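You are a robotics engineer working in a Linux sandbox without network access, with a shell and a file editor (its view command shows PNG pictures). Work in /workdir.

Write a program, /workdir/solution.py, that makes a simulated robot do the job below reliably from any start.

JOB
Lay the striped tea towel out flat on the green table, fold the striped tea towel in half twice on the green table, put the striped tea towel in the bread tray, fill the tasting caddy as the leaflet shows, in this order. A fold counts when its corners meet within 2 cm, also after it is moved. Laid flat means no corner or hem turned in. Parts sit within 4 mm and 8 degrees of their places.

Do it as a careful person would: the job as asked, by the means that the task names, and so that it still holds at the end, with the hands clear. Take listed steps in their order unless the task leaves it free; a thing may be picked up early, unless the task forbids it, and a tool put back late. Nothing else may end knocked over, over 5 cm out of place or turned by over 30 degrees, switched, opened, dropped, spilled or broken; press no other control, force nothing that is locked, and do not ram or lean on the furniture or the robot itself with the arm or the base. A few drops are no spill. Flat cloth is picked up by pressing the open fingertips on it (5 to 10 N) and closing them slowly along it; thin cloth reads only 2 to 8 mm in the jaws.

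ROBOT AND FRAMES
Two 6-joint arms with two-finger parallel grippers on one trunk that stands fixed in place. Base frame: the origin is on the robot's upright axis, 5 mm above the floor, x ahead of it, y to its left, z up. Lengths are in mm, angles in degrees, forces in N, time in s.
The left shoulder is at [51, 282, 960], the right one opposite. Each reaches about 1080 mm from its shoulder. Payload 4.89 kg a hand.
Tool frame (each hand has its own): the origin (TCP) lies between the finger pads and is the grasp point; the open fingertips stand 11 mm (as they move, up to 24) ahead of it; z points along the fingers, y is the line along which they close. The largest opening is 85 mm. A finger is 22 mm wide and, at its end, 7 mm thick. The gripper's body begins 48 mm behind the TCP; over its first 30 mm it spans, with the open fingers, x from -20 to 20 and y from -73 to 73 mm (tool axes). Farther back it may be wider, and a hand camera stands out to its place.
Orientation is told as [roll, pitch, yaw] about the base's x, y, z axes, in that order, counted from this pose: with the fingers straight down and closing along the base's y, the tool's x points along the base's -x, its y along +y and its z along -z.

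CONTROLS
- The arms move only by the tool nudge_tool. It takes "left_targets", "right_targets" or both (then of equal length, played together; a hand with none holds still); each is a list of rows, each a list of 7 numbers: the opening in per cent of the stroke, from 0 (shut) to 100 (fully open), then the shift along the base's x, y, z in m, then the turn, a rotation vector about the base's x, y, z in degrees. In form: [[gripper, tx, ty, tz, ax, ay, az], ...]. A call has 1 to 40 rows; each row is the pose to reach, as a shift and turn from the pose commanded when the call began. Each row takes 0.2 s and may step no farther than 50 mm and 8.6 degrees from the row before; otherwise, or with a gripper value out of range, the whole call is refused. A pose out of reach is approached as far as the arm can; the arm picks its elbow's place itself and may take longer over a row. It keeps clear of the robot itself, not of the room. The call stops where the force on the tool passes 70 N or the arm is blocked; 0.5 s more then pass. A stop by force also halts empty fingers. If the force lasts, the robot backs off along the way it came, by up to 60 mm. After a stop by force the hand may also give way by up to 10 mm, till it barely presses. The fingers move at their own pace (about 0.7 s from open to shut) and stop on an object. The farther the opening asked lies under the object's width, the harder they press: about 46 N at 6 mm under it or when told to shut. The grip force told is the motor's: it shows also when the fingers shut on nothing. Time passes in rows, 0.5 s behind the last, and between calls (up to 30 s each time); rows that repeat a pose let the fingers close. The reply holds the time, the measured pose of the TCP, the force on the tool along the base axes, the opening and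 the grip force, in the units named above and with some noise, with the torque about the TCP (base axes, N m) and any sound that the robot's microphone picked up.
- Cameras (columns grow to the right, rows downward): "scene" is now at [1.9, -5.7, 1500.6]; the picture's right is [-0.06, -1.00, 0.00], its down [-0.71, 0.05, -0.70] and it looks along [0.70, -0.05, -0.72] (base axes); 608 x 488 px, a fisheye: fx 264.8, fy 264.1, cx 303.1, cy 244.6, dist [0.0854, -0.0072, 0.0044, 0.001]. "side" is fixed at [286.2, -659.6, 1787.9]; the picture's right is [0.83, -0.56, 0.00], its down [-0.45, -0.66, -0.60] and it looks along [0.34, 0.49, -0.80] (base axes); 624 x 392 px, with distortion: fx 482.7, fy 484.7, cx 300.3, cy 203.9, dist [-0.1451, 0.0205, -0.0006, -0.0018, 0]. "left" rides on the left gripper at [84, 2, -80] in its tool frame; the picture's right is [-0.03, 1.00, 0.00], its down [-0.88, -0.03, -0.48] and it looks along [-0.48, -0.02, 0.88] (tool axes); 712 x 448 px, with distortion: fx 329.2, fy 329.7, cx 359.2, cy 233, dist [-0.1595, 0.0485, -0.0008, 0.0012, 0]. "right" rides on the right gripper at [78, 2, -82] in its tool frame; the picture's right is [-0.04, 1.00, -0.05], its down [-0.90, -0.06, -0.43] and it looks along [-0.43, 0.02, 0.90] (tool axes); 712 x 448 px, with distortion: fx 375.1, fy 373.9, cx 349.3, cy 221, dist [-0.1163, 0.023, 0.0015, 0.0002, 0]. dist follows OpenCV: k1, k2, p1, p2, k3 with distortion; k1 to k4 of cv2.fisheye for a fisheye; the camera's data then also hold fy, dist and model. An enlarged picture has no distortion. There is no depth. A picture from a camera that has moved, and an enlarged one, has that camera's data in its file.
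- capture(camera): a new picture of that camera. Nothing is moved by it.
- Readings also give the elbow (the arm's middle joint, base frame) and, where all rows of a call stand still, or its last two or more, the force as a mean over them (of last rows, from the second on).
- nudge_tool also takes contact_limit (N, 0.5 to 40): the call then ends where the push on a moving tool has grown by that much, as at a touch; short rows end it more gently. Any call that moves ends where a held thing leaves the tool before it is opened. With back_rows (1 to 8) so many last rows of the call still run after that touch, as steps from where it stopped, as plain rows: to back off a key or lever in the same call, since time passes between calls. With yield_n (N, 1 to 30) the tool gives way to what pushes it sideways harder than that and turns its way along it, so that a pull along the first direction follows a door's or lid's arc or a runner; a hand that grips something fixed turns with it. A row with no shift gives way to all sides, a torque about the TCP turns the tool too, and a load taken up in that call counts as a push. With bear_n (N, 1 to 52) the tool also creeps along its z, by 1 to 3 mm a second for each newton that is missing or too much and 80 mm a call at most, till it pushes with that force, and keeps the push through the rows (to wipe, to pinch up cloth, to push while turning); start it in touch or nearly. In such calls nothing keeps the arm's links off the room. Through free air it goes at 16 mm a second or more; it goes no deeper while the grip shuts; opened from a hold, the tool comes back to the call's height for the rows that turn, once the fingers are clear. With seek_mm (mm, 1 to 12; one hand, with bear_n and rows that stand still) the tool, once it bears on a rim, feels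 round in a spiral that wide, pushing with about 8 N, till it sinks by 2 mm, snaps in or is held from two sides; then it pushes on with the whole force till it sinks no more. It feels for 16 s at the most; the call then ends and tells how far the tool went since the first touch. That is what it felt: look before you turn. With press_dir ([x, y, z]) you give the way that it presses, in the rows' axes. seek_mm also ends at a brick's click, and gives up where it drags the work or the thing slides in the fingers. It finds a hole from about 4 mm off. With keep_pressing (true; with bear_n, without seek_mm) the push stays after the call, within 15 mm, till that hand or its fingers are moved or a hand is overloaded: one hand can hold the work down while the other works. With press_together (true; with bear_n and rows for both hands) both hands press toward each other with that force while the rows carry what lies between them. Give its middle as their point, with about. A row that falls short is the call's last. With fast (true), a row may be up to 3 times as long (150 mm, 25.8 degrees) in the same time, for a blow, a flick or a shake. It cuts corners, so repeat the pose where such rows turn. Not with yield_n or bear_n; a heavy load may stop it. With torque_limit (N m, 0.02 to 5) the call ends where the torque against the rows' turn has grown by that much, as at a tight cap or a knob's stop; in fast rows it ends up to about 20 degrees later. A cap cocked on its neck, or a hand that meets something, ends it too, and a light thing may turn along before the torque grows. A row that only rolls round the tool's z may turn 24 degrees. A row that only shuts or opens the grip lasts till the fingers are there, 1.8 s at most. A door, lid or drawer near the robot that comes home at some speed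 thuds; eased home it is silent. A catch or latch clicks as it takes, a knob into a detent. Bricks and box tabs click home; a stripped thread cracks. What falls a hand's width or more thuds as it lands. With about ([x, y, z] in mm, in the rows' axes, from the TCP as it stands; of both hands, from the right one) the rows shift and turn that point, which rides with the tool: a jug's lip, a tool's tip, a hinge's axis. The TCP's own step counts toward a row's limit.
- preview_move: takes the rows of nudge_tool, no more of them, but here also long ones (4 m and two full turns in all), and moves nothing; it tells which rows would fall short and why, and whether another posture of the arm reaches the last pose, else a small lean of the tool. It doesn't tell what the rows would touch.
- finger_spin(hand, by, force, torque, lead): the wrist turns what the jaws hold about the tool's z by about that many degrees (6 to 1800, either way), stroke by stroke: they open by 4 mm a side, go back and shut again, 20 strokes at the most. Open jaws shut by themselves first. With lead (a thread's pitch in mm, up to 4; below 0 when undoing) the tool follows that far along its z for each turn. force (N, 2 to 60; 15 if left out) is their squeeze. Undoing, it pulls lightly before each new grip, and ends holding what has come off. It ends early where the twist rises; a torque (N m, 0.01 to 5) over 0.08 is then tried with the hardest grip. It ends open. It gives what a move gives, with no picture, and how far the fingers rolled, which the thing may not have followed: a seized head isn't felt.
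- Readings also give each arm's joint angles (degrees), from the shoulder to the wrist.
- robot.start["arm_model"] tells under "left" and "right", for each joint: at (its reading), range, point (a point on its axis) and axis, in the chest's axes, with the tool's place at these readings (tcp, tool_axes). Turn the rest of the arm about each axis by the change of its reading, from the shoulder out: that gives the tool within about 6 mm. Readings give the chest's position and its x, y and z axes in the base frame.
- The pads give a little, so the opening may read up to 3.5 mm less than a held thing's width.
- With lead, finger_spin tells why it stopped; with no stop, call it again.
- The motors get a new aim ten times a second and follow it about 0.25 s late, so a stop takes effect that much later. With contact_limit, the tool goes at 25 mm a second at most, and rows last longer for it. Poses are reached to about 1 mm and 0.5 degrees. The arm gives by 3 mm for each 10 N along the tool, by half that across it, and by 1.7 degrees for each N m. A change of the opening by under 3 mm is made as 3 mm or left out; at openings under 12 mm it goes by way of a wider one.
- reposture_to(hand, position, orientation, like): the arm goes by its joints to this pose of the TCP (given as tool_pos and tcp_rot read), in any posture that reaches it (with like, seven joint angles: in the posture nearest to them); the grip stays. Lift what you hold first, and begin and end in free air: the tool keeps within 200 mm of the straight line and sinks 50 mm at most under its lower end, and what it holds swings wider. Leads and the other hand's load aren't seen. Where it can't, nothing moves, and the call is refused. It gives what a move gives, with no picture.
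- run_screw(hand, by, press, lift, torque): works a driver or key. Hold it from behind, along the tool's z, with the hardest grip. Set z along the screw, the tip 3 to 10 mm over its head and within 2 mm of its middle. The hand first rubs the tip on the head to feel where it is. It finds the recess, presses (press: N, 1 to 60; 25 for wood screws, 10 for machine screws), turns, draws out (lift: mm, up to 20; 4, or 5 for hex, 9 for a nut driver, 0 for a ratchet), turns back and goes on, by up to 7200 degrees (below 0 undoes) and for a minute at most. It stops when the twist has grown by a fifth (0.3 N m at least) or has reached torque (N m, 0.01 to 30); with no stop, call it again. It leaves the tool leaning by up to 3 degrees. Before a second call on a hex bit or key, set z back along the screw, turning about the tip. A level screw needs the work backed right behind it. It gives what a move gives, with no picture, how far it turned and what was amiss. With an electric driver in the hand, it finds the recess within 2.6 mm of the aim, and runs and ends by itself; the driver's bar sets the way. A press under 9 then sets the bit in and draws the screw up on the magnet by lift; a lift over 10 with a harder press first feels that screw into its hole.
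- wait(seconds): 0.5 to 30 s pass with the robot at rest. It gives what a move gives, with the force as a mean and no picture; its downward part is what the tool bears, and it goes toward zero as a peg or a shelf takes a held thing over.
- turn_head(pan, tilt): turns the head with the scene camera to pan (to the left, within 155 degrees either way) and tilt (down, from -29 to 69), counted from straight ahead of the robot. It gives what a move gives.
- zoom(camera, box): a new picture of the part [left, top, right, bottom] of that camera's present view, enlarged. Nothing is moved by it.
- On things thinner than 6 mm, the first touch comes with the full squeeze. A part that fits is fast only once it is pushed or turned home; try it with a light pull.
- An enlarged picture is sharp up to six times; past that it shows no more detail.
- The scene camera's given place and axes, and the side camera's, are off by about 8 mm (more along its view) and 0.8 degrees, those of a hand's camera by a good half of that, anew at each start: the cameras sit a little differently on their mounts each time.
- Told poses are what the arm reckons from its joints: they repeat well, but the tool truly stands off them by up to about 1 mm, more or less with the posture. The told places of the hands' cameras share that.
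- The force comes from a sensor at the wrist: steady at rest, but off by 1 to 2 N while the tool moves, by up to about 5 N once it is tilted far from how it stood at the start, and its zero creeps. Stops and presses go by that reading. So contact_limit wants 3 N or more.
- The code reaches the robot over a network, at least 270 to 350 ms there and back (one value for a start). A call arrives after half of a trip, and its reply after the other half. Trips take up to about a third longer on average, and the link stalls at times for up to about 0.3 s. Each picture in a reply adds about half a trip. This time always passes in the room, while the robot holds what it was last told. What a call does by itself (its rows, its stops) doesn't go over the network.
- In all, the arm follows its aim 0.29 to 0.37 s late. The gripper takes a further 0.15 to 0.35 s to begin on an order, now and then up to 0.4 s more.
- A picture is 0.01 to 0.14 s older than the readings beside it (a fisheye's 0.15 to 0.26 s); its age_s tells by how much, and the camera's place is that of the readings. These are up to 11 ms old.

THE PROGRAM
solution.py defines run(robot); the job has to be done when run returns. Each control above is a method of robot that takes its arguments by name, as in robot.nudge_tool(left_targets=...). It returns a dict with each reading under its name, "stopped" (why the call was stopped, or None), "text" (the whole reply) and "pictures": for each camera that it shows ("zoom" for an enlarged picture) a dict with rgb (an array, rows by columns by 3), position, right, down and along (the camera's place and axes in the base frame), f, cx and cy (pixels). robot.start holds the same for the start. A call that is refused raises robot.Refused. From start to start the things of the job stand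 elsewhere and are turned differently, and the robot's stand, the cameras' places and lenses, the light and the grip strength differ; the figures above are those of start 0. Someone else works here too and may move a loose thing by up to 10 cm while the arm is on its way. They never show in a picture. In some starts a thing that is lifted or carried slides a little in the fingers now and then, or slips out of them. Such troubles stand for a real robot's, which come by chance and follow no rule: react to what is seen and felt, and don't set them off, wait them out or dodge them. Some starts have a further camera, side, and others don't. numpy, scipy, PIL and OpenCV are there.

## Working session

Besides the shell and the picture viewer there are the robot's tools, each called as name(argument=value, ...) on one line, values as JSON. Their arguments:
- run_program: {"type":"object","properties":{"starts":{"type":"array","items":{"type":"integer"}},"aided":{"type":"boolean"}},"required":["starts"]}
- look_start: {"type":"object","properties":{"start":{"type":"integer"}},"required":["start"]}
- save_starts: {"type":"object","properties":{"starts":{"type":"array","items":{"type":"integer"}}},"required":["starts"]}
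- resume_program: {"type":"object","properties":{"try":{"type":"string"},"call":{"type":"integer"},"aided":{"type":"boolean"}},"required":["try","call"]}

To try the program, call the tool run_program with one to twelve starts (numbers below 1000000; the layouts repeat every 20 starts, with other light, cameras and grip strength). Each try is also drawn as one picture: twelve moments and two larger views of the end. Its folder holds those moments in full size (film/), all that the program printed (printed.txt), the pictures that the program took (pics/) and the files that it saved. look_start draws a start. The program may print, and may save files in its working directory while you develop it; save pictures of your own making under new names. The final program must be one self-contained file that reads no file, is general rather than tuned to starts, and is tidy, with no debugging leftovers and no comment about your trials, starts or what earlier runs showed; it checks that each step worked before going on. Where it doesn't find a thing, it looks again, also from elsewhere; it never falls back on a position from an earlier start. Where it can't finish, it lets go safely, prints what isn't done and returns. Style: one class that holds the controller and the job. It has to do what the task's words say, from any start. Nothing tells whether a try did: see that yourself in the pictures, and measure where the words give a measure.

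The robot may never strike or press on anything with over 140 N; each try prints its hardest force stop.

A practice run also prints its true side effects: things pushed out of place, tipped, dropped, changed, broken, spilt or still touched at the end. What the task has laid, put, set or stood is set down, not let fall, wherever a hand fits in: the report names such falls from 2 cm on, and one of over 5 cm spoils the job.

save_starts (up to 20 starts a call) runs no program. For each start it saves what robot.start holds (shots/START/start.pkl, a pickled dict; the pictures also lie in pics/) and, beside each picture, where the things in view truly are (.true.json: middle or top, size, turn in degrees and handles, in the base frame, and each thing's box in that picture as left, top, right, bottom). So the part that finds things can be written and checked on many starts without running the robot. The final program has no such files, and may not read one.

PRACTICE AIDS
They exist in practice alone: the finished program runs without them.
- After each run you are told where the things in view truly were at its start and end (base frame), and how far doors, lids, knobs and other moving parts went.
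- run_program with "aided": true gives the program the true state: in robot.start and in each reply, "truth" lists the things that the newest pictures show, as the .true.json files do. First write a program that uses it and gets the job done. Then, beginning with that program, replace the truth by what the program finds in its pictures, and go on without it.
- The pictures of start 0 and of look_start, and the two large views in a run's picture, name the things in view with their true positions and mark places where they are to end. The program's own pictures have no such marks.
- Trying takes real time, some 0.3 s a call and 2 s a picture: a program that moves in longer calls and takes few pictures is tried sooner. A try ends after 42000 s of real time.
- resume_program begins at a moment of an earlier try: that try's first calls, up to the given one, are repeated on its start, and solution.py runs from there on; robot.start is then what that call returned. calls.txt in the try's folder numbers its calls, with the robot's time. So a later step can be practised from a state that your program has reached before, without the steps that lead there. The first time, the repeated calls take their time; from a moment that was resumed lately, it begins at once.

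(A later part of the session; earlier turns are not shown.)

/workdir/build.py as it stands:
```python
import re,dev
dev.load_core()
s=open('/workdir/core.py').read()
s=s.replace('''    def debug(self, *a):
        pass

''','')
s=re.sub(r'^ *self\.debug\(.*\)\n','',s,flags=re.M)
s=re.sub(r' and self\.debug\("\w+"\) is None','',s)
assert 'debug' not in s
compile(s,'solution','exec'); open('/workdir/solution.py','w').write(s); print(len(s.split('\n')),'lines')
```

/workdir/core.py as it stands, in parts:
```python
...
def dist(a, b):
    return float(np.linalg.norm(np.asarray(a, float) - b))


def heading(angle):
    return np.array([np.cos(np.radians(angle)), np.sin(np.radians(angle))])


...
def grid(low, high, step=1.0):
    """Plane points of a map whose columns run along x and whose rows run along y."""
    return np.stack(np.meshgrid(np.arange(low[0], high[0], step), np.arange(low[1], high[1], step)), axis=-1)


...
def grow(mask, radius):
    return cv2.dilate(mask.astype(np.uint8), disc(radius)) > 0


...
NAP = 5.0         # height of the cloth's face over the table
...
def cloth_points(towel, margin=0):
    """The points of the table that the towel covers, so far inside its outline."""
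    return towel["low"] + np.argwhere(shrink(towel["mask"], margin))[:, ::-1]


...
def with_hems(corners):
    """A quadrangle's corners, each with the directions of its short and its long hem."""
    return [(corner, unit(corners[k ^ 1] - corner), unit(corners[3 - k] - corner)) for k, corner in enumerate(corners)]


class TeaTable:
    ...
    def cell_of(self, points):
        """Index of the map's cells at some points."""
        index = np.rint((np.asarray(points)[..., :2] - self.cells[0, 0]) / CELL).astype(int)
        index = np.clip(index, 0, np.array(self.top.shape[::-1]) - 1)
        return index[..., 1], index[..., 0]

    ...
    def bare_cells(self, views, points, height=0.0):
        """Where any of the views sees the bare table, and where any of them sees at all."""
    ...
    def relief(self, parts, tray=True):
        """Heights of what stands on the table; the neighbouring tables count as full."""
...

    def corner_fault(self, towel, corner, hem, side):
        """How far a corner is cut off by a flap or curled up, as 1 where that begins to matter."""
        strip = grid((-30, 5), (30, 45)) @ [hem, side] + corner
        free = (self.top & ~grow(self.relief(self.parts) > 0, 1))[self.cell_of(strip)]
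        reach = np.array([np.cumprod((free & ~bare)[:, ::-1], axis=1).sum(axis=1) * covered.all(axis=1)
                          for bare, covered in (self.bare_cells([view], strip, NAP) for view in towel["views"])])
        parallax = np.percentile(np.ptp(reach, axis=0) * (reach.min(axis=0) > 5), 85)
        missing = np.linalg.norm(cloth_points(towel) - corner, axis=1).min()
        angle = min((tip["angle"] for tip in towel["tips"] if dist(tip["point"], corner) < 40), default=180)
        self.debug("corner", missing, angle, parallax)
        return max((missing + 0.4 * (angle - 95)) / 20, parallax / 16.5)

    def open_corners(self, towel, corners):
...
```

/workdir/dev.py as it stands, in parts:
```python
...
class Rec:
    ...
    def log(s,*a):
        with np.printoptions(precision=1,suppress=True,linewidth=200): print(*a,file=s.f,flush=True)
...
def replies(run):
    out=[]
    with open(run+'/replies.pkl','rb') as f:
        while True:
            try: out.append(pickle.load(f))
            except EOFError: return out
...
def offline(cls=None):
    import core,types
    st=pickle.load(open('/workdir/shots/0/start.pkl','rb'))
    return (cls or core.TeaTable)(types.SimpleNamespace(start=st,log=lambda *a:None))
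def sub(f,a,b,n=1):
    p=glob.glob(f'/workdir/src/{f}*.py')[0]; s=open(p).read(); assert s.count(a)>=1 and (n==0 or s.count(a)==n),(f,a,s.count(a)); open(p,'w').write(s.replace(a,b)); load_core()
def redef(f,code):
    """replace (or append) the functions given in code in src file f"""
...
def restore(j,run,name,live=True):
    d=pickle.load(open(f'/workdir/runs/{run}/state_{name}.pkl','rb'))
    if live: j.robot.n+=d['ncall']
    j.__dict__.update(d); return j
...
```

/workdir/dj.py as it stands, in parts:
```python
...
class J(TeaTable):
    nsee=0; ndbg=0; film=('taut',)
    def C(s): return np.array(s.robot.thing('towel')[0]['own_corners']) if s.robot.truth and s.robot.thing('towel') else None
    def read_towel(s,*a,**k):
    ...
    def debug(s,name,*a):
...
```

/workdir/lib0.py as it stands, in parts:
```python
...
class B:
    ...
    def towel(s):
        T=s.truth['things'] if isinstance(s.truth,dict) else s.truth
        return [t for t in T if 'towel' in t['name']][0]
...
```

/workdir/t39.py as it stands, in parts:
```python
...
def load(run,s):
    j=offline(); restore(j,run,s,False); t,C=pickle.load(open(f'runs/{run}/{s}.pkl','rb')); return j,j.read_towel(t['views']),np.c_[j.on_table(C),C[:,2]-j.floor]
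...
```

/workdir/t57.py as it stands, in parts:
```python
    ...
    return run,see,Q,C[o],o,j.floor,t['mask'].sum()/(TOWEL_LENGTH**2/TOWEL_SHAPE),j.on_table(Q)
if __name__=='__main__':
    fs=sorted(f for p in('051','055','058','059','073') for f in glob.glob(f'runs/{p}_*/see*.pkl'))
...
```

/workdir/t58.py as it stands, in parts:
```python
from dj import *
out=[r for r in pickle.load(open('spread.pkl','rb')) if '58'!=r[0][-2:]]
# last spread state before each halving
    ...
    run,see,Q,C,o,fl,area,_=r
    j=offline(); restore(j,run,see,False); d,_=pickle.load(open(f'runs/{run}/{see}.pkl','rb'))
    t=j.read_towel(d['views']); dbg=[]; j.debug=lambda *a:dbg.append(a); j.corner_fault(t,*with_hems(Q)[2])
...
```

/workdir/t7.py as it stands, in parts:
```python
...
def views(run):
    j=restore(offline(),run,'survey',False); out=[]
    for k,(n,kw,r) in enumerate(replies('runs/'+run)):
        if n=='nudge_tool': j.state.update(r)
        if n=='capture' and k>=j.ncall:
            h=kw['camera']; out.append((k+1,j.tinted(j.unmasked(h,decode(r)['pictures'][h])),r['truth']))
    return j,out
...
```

View /workdir/v/a.png

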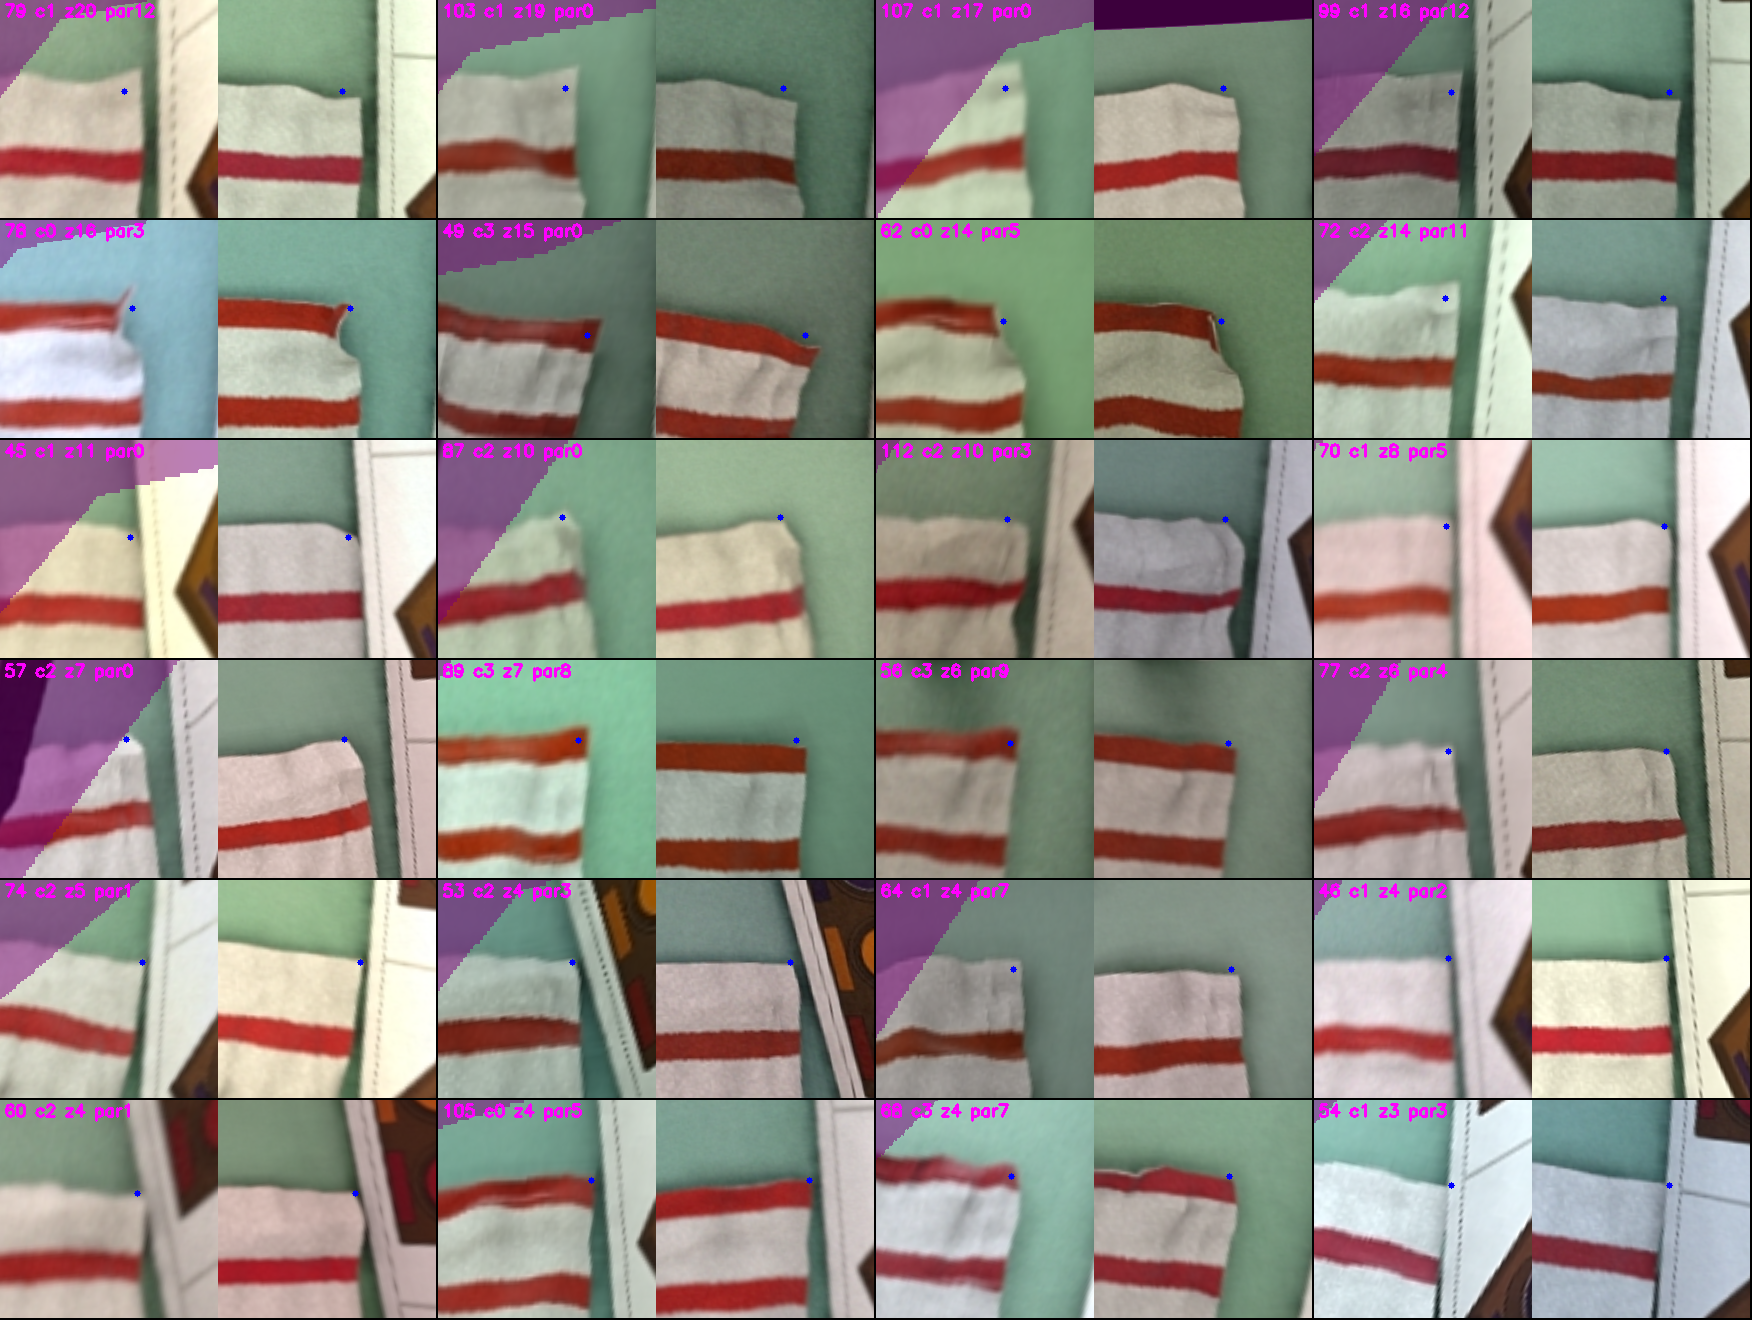

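```bash
cd /workdir; cat > t59.py <<'EOF'
from dj import *
def curl(self, towel, corner, hem, side):
    strip = grid((-30, 0), (30, 40)) @ [hem, side] + corner
    free = (self.top & ~grow(self.relief(self.parts) > 0, 1))[self.cell_of(strip)]
    reach=[]
    for view in towel["views"]:
        bare, covered = self.bare_cells([view], strip, NAP)
        n = np.cumprod((free & covered & ~bare)[:, ::-1], axis=1).sum(axis=1)
        ok = bare[np.arange(len(n)), np.maximum(59-n,0)] & (n>5) & (n<60)
        reach.append(np.where(ok,n,np.nan))
    d=(reach[0]-reach[1])*np.sign(hem@heading(self.ahead+90))
    return d
if __name__=='__main__':
  out=[r for r in pickle.load(open('spread.pkl','rb')) if '58'!=r[0][-2:]]
  sel={}
  for r in out: sel[r[0]]=r
  for r in sorted(sel.values(),key=lambda r:-(r[3][2,2]-r[5])):
    run,see,Q,C,o,fl,area,_=r
    R=replies('runs/'+run); T=[t for n,k,x in R if x.get('truth') for t in x['truth'] if 'towel' in t['name']][-1]; E=np.array(T['own_corners'])[o]
    j=offline(); restore(j,run,see,False); d,_=pickle.load(open(f'runs/{run}/{see}.pkl','rb'))
    t={'views':d['views']}
    P=[curl(j,t,*c) for c in with_hems(Q)]
    print(run,o,'z',(C[:,2]-fl).round(),'est',np.round([np.nanpercentile(p,88) if np.isfinite(p).sum()>3 else np.nan for p in P]),'end z',E[:,2]-E[:,2].min(),'3d %.0f 2d %.0f'%tuple(max(np.linalg.norm((p-q)[:n]) for p,q in itertools.combinations(E,2)) for n in(3,2)),'area %.2f'%area)
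EOF
python3 t59.py
```

```text
059_start79 [3, 2, 1, 0] z [ 3.  5. 20.  1.] est [ 6.  8. 14.  5.] end z [ 2.  3. 23.  0.] 3d 24 2d 7 area 0.98
073_start103 [3, 2, 1, 0] z [ 4.  4. 19.  1.] est [ 9.  8. 16.  5.] end z [ 2.  5. 18.  0.] 3d 22 2d 12 area 1.00
073_start107 [3, 2, 1, 0] z [ 4. 10. 17.  2.] est [ 4. 11. 18.  2.] end z [ 2.  7. 19.  0.] 3d 24 2d 14 area 0.99
073_start99 [3, 2, 1, 0] z [ 8.  1. 16.  3.] est [ 9.  3. 13.  7.] end z [ 1.  3. 15.  0.] 3d 22 2d 16 area 0.98
059_start78 [2, 3, 0, 1] z [ 1.  1. 16.  1.] est [4. 6. 4. 5.] end z [2. 5. 8. 0.] 3d 14 2d 11 area 1.00
051_start49 [1, 0, 3, 2] z [ 3.  1. 15.  1.] est [ 9. nan  9.  5.] end z [0. 0. 0. 6.] 3d 505 2d 505 area 0.96
058_start62 [2, 3, 0, 1] z [ 5.  2. 14.  2.] est [6. 7. 5. 6.] end z [0. 0. 7. 0.] 3d 71 2d 70 area 0.98
059_start72 [0, 1, 2, 3] z [ 4.  1. 14.  1.] est [ 9. 13. 12. 11.] end z [ 3. 10. 11.  0.] 3d 14 2d 11 area 0.99
051_start45 [3, 2, 1, 0] z [ 3.  2. 11.  2.] est [4. 3. 2. 2.] end z [ 0. 21. 14. 11.] 3d 30 2d 22 area 1.00
059_start87 [0, 1, 2, 3] z [  1. -14.  10.   1.] est [7. 9. 8. 4.] end z [ 2. 11. 12.  0.] 3d 12 2d 5 area 0.99
073_start112 [0, 1, 2, 3] z [11.  1. 10.  1.] est [9. 4. 3. 5.] end z [ 0.  8. 11.  0.] 3d 14 2d 11 area 0.98
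058_start70 [3, 2, 1, 0] z [1. 2. 8. 1.] est [ 7. 10.  5.  6.] end z [ 2.  3. 13.  0.] 3d 20 2d 15 area 0.99
055_start57 [0, 1, 2, 3] z [ -7. -17.   7.   0.] est [4. 4. 8. 5.] end z [ 5. 13.  6.  0.] 3d 43 2d 42 area 0.97
059_start89 [1, 0, 3, 2] z [12.  1.  7. 20.] est [15. nan 11. 12.] end z [ 3.  6. 10.  0.] 3d 14 2d 10 area 0.98
055_start56 [1, 0, 3, 2] z [17.  1.  6.  3.] est [nan  8. 11.  5.] end z [ 2.  8. 10.  0.] 3d 11 2d 9 area 0.99
059_start77 [0, 1, 2, 3] z [ -5. -14.   6.   1.] est [3. 6. 5. 8.] end z [ 2. 11. 10.  0.] 3d 13 2d 7 area 0.96
059_start74 [0, 1, 2, 3] z [1. 1. 5. 1.] est [7. 7. 0. 4.] end z [ 2. 11. 14.  0.] 3d 14 2d 3 area 1.01
051_start53 [0, 1, 2, 3] z [1. 3. 4. 1.] est [10. 11.  3.  9.] end z [6. 0. 1. 4.] 3d 24 2d 24 area 0.99
058_start64 [3, 2, 1, 0] z [10. 12.  4.  0.] est [14. 10.  8. 11.] end z [ 6.  0. 14.  6.] 3d 26 2d 25 area 0.97
051_start46 [3, 2, 1, 0] z [2. 5. 4. 2.] est [2. 2. 3. 3.] end z [ 0. 11.  3.  0.] 3d 20 2d 20 area 0.98
055_start60 [0, 1, 2, 3] z [1. 1. 4. 7.] est [ 5. nan  0. 10.] end z [ 2. 10.  9.  0.] 3d 16 2d 13 area 1.01
073_start105 [2, 3, 0, 1] z [6. 2. 4. 2.] est [ 6. nan  5.  8.] end z [3. 4. 6. 0.] 3d 9 2d 9 area 1.00
058_start68 [1, 0, 3, 2] z [22.  1.  4.  2.] est [18. 12.  8.  7.] end z [4. 8. 7. 0.] 3d 14 2d 12 area 0.95
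051_start54 [3, 2, 1, 0] z [1. 2. 3. 5.] est [ 5.  7.  3. 13.] end z [4. 5. 0. 6.] 3d 297 2d 297 area 1.00
073_start108 [0, 1, 2, 3] z [1. 1. 2. 1.] est [6. 7. 7. 4.] end z [1. 4. 8. 0.] 3d 14 2d 13 area 0.99
059_start80 [0, 1, 2, 3] z [4. 1. 2. 1.] est [ 5. nan  2.  4.] end z [4. 6. 8. 0.] 3d 11 2d 9 area 0.98
058_start63 [3, 2, 1, 0] z [2. 1. 2. 4.] est [10.  4. 11. 11.] end z [3. 5. 7. 0.] 3d 14 2d 12 area 0.99
058_start61 [0, 1, 2, 3] z [ 8.  2.  2. 18.] est [10. nan  3. 19.] end z [ 0. 20.  2.  0.] 3d 113 2d 113 area 0.95
055_start55 [1, 0, 3, 2] z [4. 1. 1. 7.] est [8. 8. 6. 6.] end z [3. 7. 8. 0.] 3d 9 2d 5 area 1.00
059_start71 [0, 1, 2, 3] z [ -2. -19.   1.   1.] est [5. 5. 6. 5.] end z [3. 5. 5. 0.] 3d 8 2d 6 area 0.97
073_start110 [0, 1, 2, 3] z [5. 0. 1. 0.] est [11. 10.  3.  5.] end z [ 4. 10. 12.  0.] 3d 14 2d 6 area 1.00
058_start67 [1, 0, 3, 2] z [13. -3.  1.  1.] est [10.  5.  6.  6.] end z [16.  9. 10.  0.] 3d 34 2d 34 area 0.98
073_start109 [0, 1, 2, 3] z [1. 1. 1. 1.] est [4. 7. 4. 5.] end z [1. 3. 4. 0.] 3d 5 2d 4 area 0.98
058_start65 [2, 3, 0, 1] z [14.  1.  1.  1.] est [1. 5. 5. 4.] end z [5. 0. 2. 2.] 3d 22 2d 22 area 0.97
059_start75 [2, 3, 0, 1] z [1. 2. 1. 1.] est [6. 6. 4. 5.] end z [1. 5. 8. 0.] 3d 9 2d 5 area 1.00
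073_start104 [0, 1, 2, 3] z [  3. -24.   1.   1.] est [ 5.  3. nan  5.] end z [4. 6. 8. 0.] 3d 9 2d 5 area 0.98
058_start66 [0, 1, 2, 3] z [5. 1. 1. 2.] est [7. 9. 2. 4.] end z [4. 7. 8. 0.] 3d 10 2d 7 area 0.98
073_start111 [0, 1, 2, 3] z [-12. -19.   1.   3.] est [9. 7. 7. 9.] end z [1. 3. 5. 0.] 3d 9 2d 9 area 0.96
059_start73 [2, 3, 0, 1] z [ 3.  1.  1. 11.] est [1. 5. 4. 9.] end z [3. 4. 6. 0.] 3d 7 2d 5 area 0.99
073_start106 [2, 3, 0, 1] z [1. 1. 1. 1.] est [7. 6. 9. 4.] end z [1. 3. 5. 0.] 3d 12 2d 11 area 0.99
059_start76 [2, 3, 0, 1] z [0. 0. 0. 0.] est [2. 9. 5. 8.] end z [1. 5. 7. 0.] 3d 9 2d 7 area 0.99
```

```bash
cd /workdir && cat > e74.py <<'EOF'
from dev import *
redef('r_towel','''
    def corner_fault(self, towel, corner, hem, side):
        """How far a corner is cut off by a flap or curled up, as 1 where that begins to matter.

        The far right corner has to lie flattest: it ends on top of the folded towel, with no weight on it.
        """
        missing = np.linalg.norm(cloth_points(towel) - corner, axis=1).min()
        angle = min((tip["angle"] for tip in towel["tips"] if dist(tip["point"], corner) < 40), default=180)
        on_top = (hem + side) @ heading(self.ahead + 135) > 1
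        self.debug("corner", missing, angle, self.curl(towel, corner, hem, side))
        return max((missing + 0.4 * (angle - 95)) / 20, self.curl(towel, corner, hem, side) / (11.5 if on_top else 18.5))
''')
sub('r_towel','''    def corner_fault(self, towel, corner, hem, side):
''','''    def curl(self, towel, corner, hem, side):
        """How high the long hem stands next to a corner, by its shift between the two hands' views."""
        strip = grid((-30, 0), (30, 40)) @ [-hem, side] + corner
        free = (self.top & ~grow(self.relief(self.parts) > 0, 1))[self.cell_of(strip)]
        reaches, valid = [], True
        for view in towel["views"]:
            bare, covered = self.bare_cells([view], strip, NAP)
            reaches.append(np.argmin(free & covered & ~bare, axis=1))
            valid = valid & (reaches[-1] > 5) & bare[np.arange(len(bare)), reaches[-1]]
        return np.percentile(np.ptp(reaches, axis=0)[valid], 88) if valid.sum() > 3 else 0.0

    def corner_fault(self, towel, corner, hem, side):
''')
EOF
python3 e74.py; cat > t60.py <<'EOF'
from dj import *
out=[r for r in pickle.load(open('spread.pkl','rb')) if '58'!=r[0][-2:]]
rows=[]
for run,see,Q,C,o,fl,area,q in out:
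    j=offline(); restore(j,run,see,False); d,_=pickle.load(open(f'runs/{run}/{see}.pkl','rb'))
    for k,c in enumerate(with_hems(Q)): rows.append((k,C[k,2]-fl,j.curl(d,*c),o[k]))
R=np.array(rows)
for k in range(4):
    for lo,hi in((-99,5),(5,10),(10,14),(14,17),(17,99)):
        e=R[(R[:,0]==k)&(R[:,1]>=lo)&(R[:,1]<hi),2]
        if len(e): print(k,lo,hi,len(e),np.percentile(e,[0,10,50,90,100]).round(),'over',(e>(11.5 if k==2 else 18.5)).mean().round(2))
# area v. open
import re
A=[]
for run in sorted({r[0] for r in out}):
    L=[l for l in open(f'runs/{run}/log.txt') if l.startswith(('STATE see','TC'))]
    op={a.split()[1]:float(re.findall(r'\[([\d.]+), [\d.]+\]$',b.strip())[0]) for a,b in zip(L,L[1:]) if a.startswith('STATE') and b.startswith('TC top')}
    A+=[(r[6],op[r[1]]) for r in out if r[0]==run]
A=np.array(A)
for lo in np.arange(.9,1.01,.01):
    e=A[(A[:,0]>=lo)&(A[:,0]<lo+.01),1]
    if len(e): print('%.2f'%lo,len(e),np.percentile(e,[0,25,50,75,100]).round(2))
EOF
python3 t60.py
```

```text
0 -99 5 143 [ 0.  2.  5.  9. 11.] over 0.0
0 5 10 61 [ 0.  0.  8. 13. 13.] over 0.0
0 10 14 13 [ 5.  8. 11. 15. 15.] over 0.0
0 14 17 9 [ 0.  0.  7. 17. 18.] over 0.0
0 17 99 31 [ 0.  0. 17. 22. 25.] over 0.32
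1 -99 5 203 [ 0.  0.  7. 11. 14.] over 0.0
1 5 10 8 [ 8.  8. 10. 11. 11.] over 0.0
1 10 14 31 [ 0.  5. 11. 12. 13.] over 0.0
1 14 17 7 [ 0.  0. 12. 15. 16.] over 0.0
1 17 99 8 [ 0.  2.  4.  9. 14.] over 0.0
2 -99 5 130 [ 0.  2.  4. 10. 17.] over 0.08
2 5 10 68 [ 1.  4.  8. 11. 14.] over 0.06
2 10 14 20 [ 2.  2.  7.  9. 12.] over 0.05
2 14 17 14 [ 4.  4. 13. 15. 15.] over 0.64
2 17 99 25 [ 0. 13. 14. 18. 20.] over 0.96
3 -99 5 213 [ 1.  4.  6. 12. 26.] over 0.02
3 5 10 20 [ 4.  4.  7. 10. 15.] over 0.0
3 10 14 6 [ 8.  9.  9. 10. 10.] over 0.0
3 14 17 7 [ 3.  7. 13. 13. 14.] over 0.0
3 17 99 11 [ 2.  6. 13. 19. 19.] over 0.36
0.91 2 [0.91 0.91 0.92 0.92 0.92]
0.92 2 [0.92 0.92 0.92 0.92 0.92]
0.93 9 [0.91 0.92 0.92 0.93 0.93]
0.94 23 [0.92 0.93 0.94 0.95 0.95]
0.95 18 [0.92 0.94 0.94 0.95 0.96]
0.96 30 [0.94 0.95 0.96 0.96 0.98]
0.97 59 [0.94 0.96 0.96 0.97 0.98]
0.98 66 [0.95 0.96 0.97 0.98 0.99]
0.99 38 [0.96 0.98 0.98 0.98 0.99]
1.00 6 [0.97 0.98 0.98 0.99 0.99]
```

```bash
cd /workdir && python3 build.py && python3 lint.py solution.py | grep -v "unused local"; cp solution.py final_074.py; rm -rf src_074; cp -r src src_074; grep -n "debug\|truth\|open(\|pickle\|imwrite" solution.py; diff final_066.py solution.py | head -150
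```

```text
2220 lines
unused globals {'run'}
missing set() unused {'work', '__init__'}
long []
910a911
>         self.touch_edge(bare)
977a979,993
>     def touch_edge(self, bare):
>         """Feel where the table's near edge runs, with shut fingers at a bare place on either side."""
>         room = ndimage.distance_transform_edt(bare | (self.on_table(self.cells)[..., 0] < 15))
>         axes, ahead, felt = attitude(self.ahead), heading(self.ahead), []
>         for hand in HANDS:
>             place = max((self.spot(0, SIDE[hand] * left) for left in range(150, 350, 20)),
>                         key=lambda place: min(room[self.cell_of(place)], 100 / CELL))
>             before, against = (self.fingertips(place + way * ahead, -12, axes, 0.0) for way in (-34, 8))
>             self.travel({hand: before}, settle=1)
>             touched = not self.move({hand: [against]}, speed=8, contact_limit=4)
>             felt.append(self.pose(hand)[0][:2] + 11 * ahead if touched else place)
>             self.move({hand: [before]})
>             self.retire(hand)
>         self.edge, self.ahead = np.mean(felt, axis=0), bearing(felt[0] - felt[1]) - 90
> 
1609,1611c1625,1627
<         if self.on_table(corners)[:, 0].min() < 2:
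<             length = max(*lengths, TOWEL_SHAPE * widths.mean())
<             corners[:2] = [far + length * unit(near - far) for near, far in zip(corners, corners[[3, 2]])]
---
>         length = max(*lengths, TOWEL_SHAPE * widths.mean())
>         corners[:2] = [far + length * unit(near - far) if self.on_table(near)[0] < 2 else near
>                        for near, far in zip(corners, corners[[3, 2]])]
1829,1831c1845,1847
<     def corner_fault(self, towel, corner, hem, side):
<         """How far a corner is cut off by a flap or curled up, as 1 where that begins to matter."""
<         strip = grid((-30, 5), (30, 45)) @ [hem, side] + corner
---
>     def curl(self, towel, corner, hem, side):
>         """How high the long hem stands next to a corner, by its shift between the two hands' views."""
>         strip = grid((-30, 0), (30, 40)) @ [-hem, side] + corner
1833,1835c1849,1860
<         reach = np.array([np.cumprod((free & ~bare)[:, ::-1], axis=1).sum(axis=1) * covered.all(axis=1)
<                           for bare, covered in (self.bare_cells([view], strip, NAP) for view in towel["views"])])
<         parallax = np.percentile(np.ptp(reach, axis=0) * (reach.min(axis=0) > 5), 85)
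---
>         reaches, valid = [], True
>         for view in towel["views"]:
>             bare, covered = self.bare_cells([view], strip, NAP)
>             reaches.append(np.argmin(free & covered & ~bare, axis=1))
>             valid = valid & (reaches[-1] > 5) & bare[np.arange(len(bare)), reaches[-1]]
>         return np.percentile(np.ptp(reaches, axis=0)[valid], 88) if valid.sum() > 3 else 0.0
> 
>     def corner_fault(self, towel, corner, hem, side):
>         """How far a corner is cut off by a flap or curled up, as 1 where that begins to matter.
> 
>         The far right corner has to lie flattest: it ends on top of the folded towel, with no weight on it.
>         """
1838c1863,1864
<         return max((missing + 0.4 * (angle - 95)) / 20, parallax / 16.5)
---
>         on_top = (hem + side) @ heading(self.ahead + 135) > 1
>         return max((missing + 0.4 * (angle - 95)) / 20, self.curl(towel, corner, hem, side) / (11.5 if on_top else 18.5))
1846a1873,1883
>     def tug_side(self, towel):
>         """Draw the pleats out of a long hem that is shorter than the other; tell how the towel lies then."""
>         corners = self.spread_corners(towel)
>         lengths = side_lengths(corners)[0]
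>         if np.ptp(lengths) < 9:
>             return towel
>         ends = [with_hems(corners)[k] for k in ((3, 0), (1, 2))[lengths.argmin()]]
>         self.rub({hand: [corner + 35 * hem + (55 - way) * side for way in (0, min(np.ptp(lengths) / 2 + 3, 14))]
>                   for hand, (corner, hem, side) in zip(HANDS, ends)})
>         return self.see_towel()
> 
1854c1891
<                 towel = self.open_corners(squared, with_hems(self.corners_of(squared)))
---
>                 towel = self.tug_side(self.open_corners(squared, with_hems(self.corners_of(squared))))
1859c1896,1897
<                 if self.is_spread(towel, leeway) and max(faults) < leeway:
---
>                 whole = turns > 0 or towel["mask"].sum() > 0.96 * TOWEL_LENGTH ** 2 / TOWEL_SHAPE
>                 if whole and self.is_spread(towel, leeway) and max(faults) < leeway:
1982a2021,2034
>     def hem_falls_short(self, towel):
>         """Whether the upper half's hem shows as a line on the halved towel, well behind the lower half's."""
>         left, right = self.corners_of(towel)[:2]
>         along = unit(right - left)
>         strip = at(left + grid((5, 5), (48, dist(left, right) - 5)) @ [across(along), along], self.floor + NAP)
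>         images, seen = zip(*(sample(view, strip) for view in towel["views"]))
>         edges = [abs(cv2.Sobel(shades(image)[..., 0], cv2.CV_32F, 1, 0) / 4).clip(0, 0.2) for image in images]
>         edge = np.average(edges, axis=0, weights=[shrink(part, 3) + 1e-3 for part in seen])
>         edge = np.pad(edge - ndimage.median_filter(edge, (1, 15)), ((0, 0), (20, 0)))
>         rows = np.arange(len(edge))
>         clarity = max(edge[rows, np.rint(np.linspace(*ends, len(rows))).astype(int) + 15].mean()
>                       for ends in itertools.product(range(-14, 42), repeat=2) if max(ends) > 12)
>         return clarity > 0.037
> 
1985c2037,2038
<         length, width = side_lengths(self.spread_corners(towel)).mean(axis=1)
---
>         length = (side_lengths(self.spread_corners(towel)).max(axis=1) * [1, TOWEL_SHAPE]).max()
>         width = length / TOWEL_SHAPE
1991c2044
<         if self.misfit(towel, length / 2, width) > tolerance:
---
>         if self.misfit(towel, length / 2, width) > tolerance or self.hem_falls_short(towel):
2130c2183
<         for attempt, tolerance in enumerate((12, 13, 16, 30)):
---
>         for attempt, tolerance in enumerate((12, 12, 13, 14, 15, 17)):
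```

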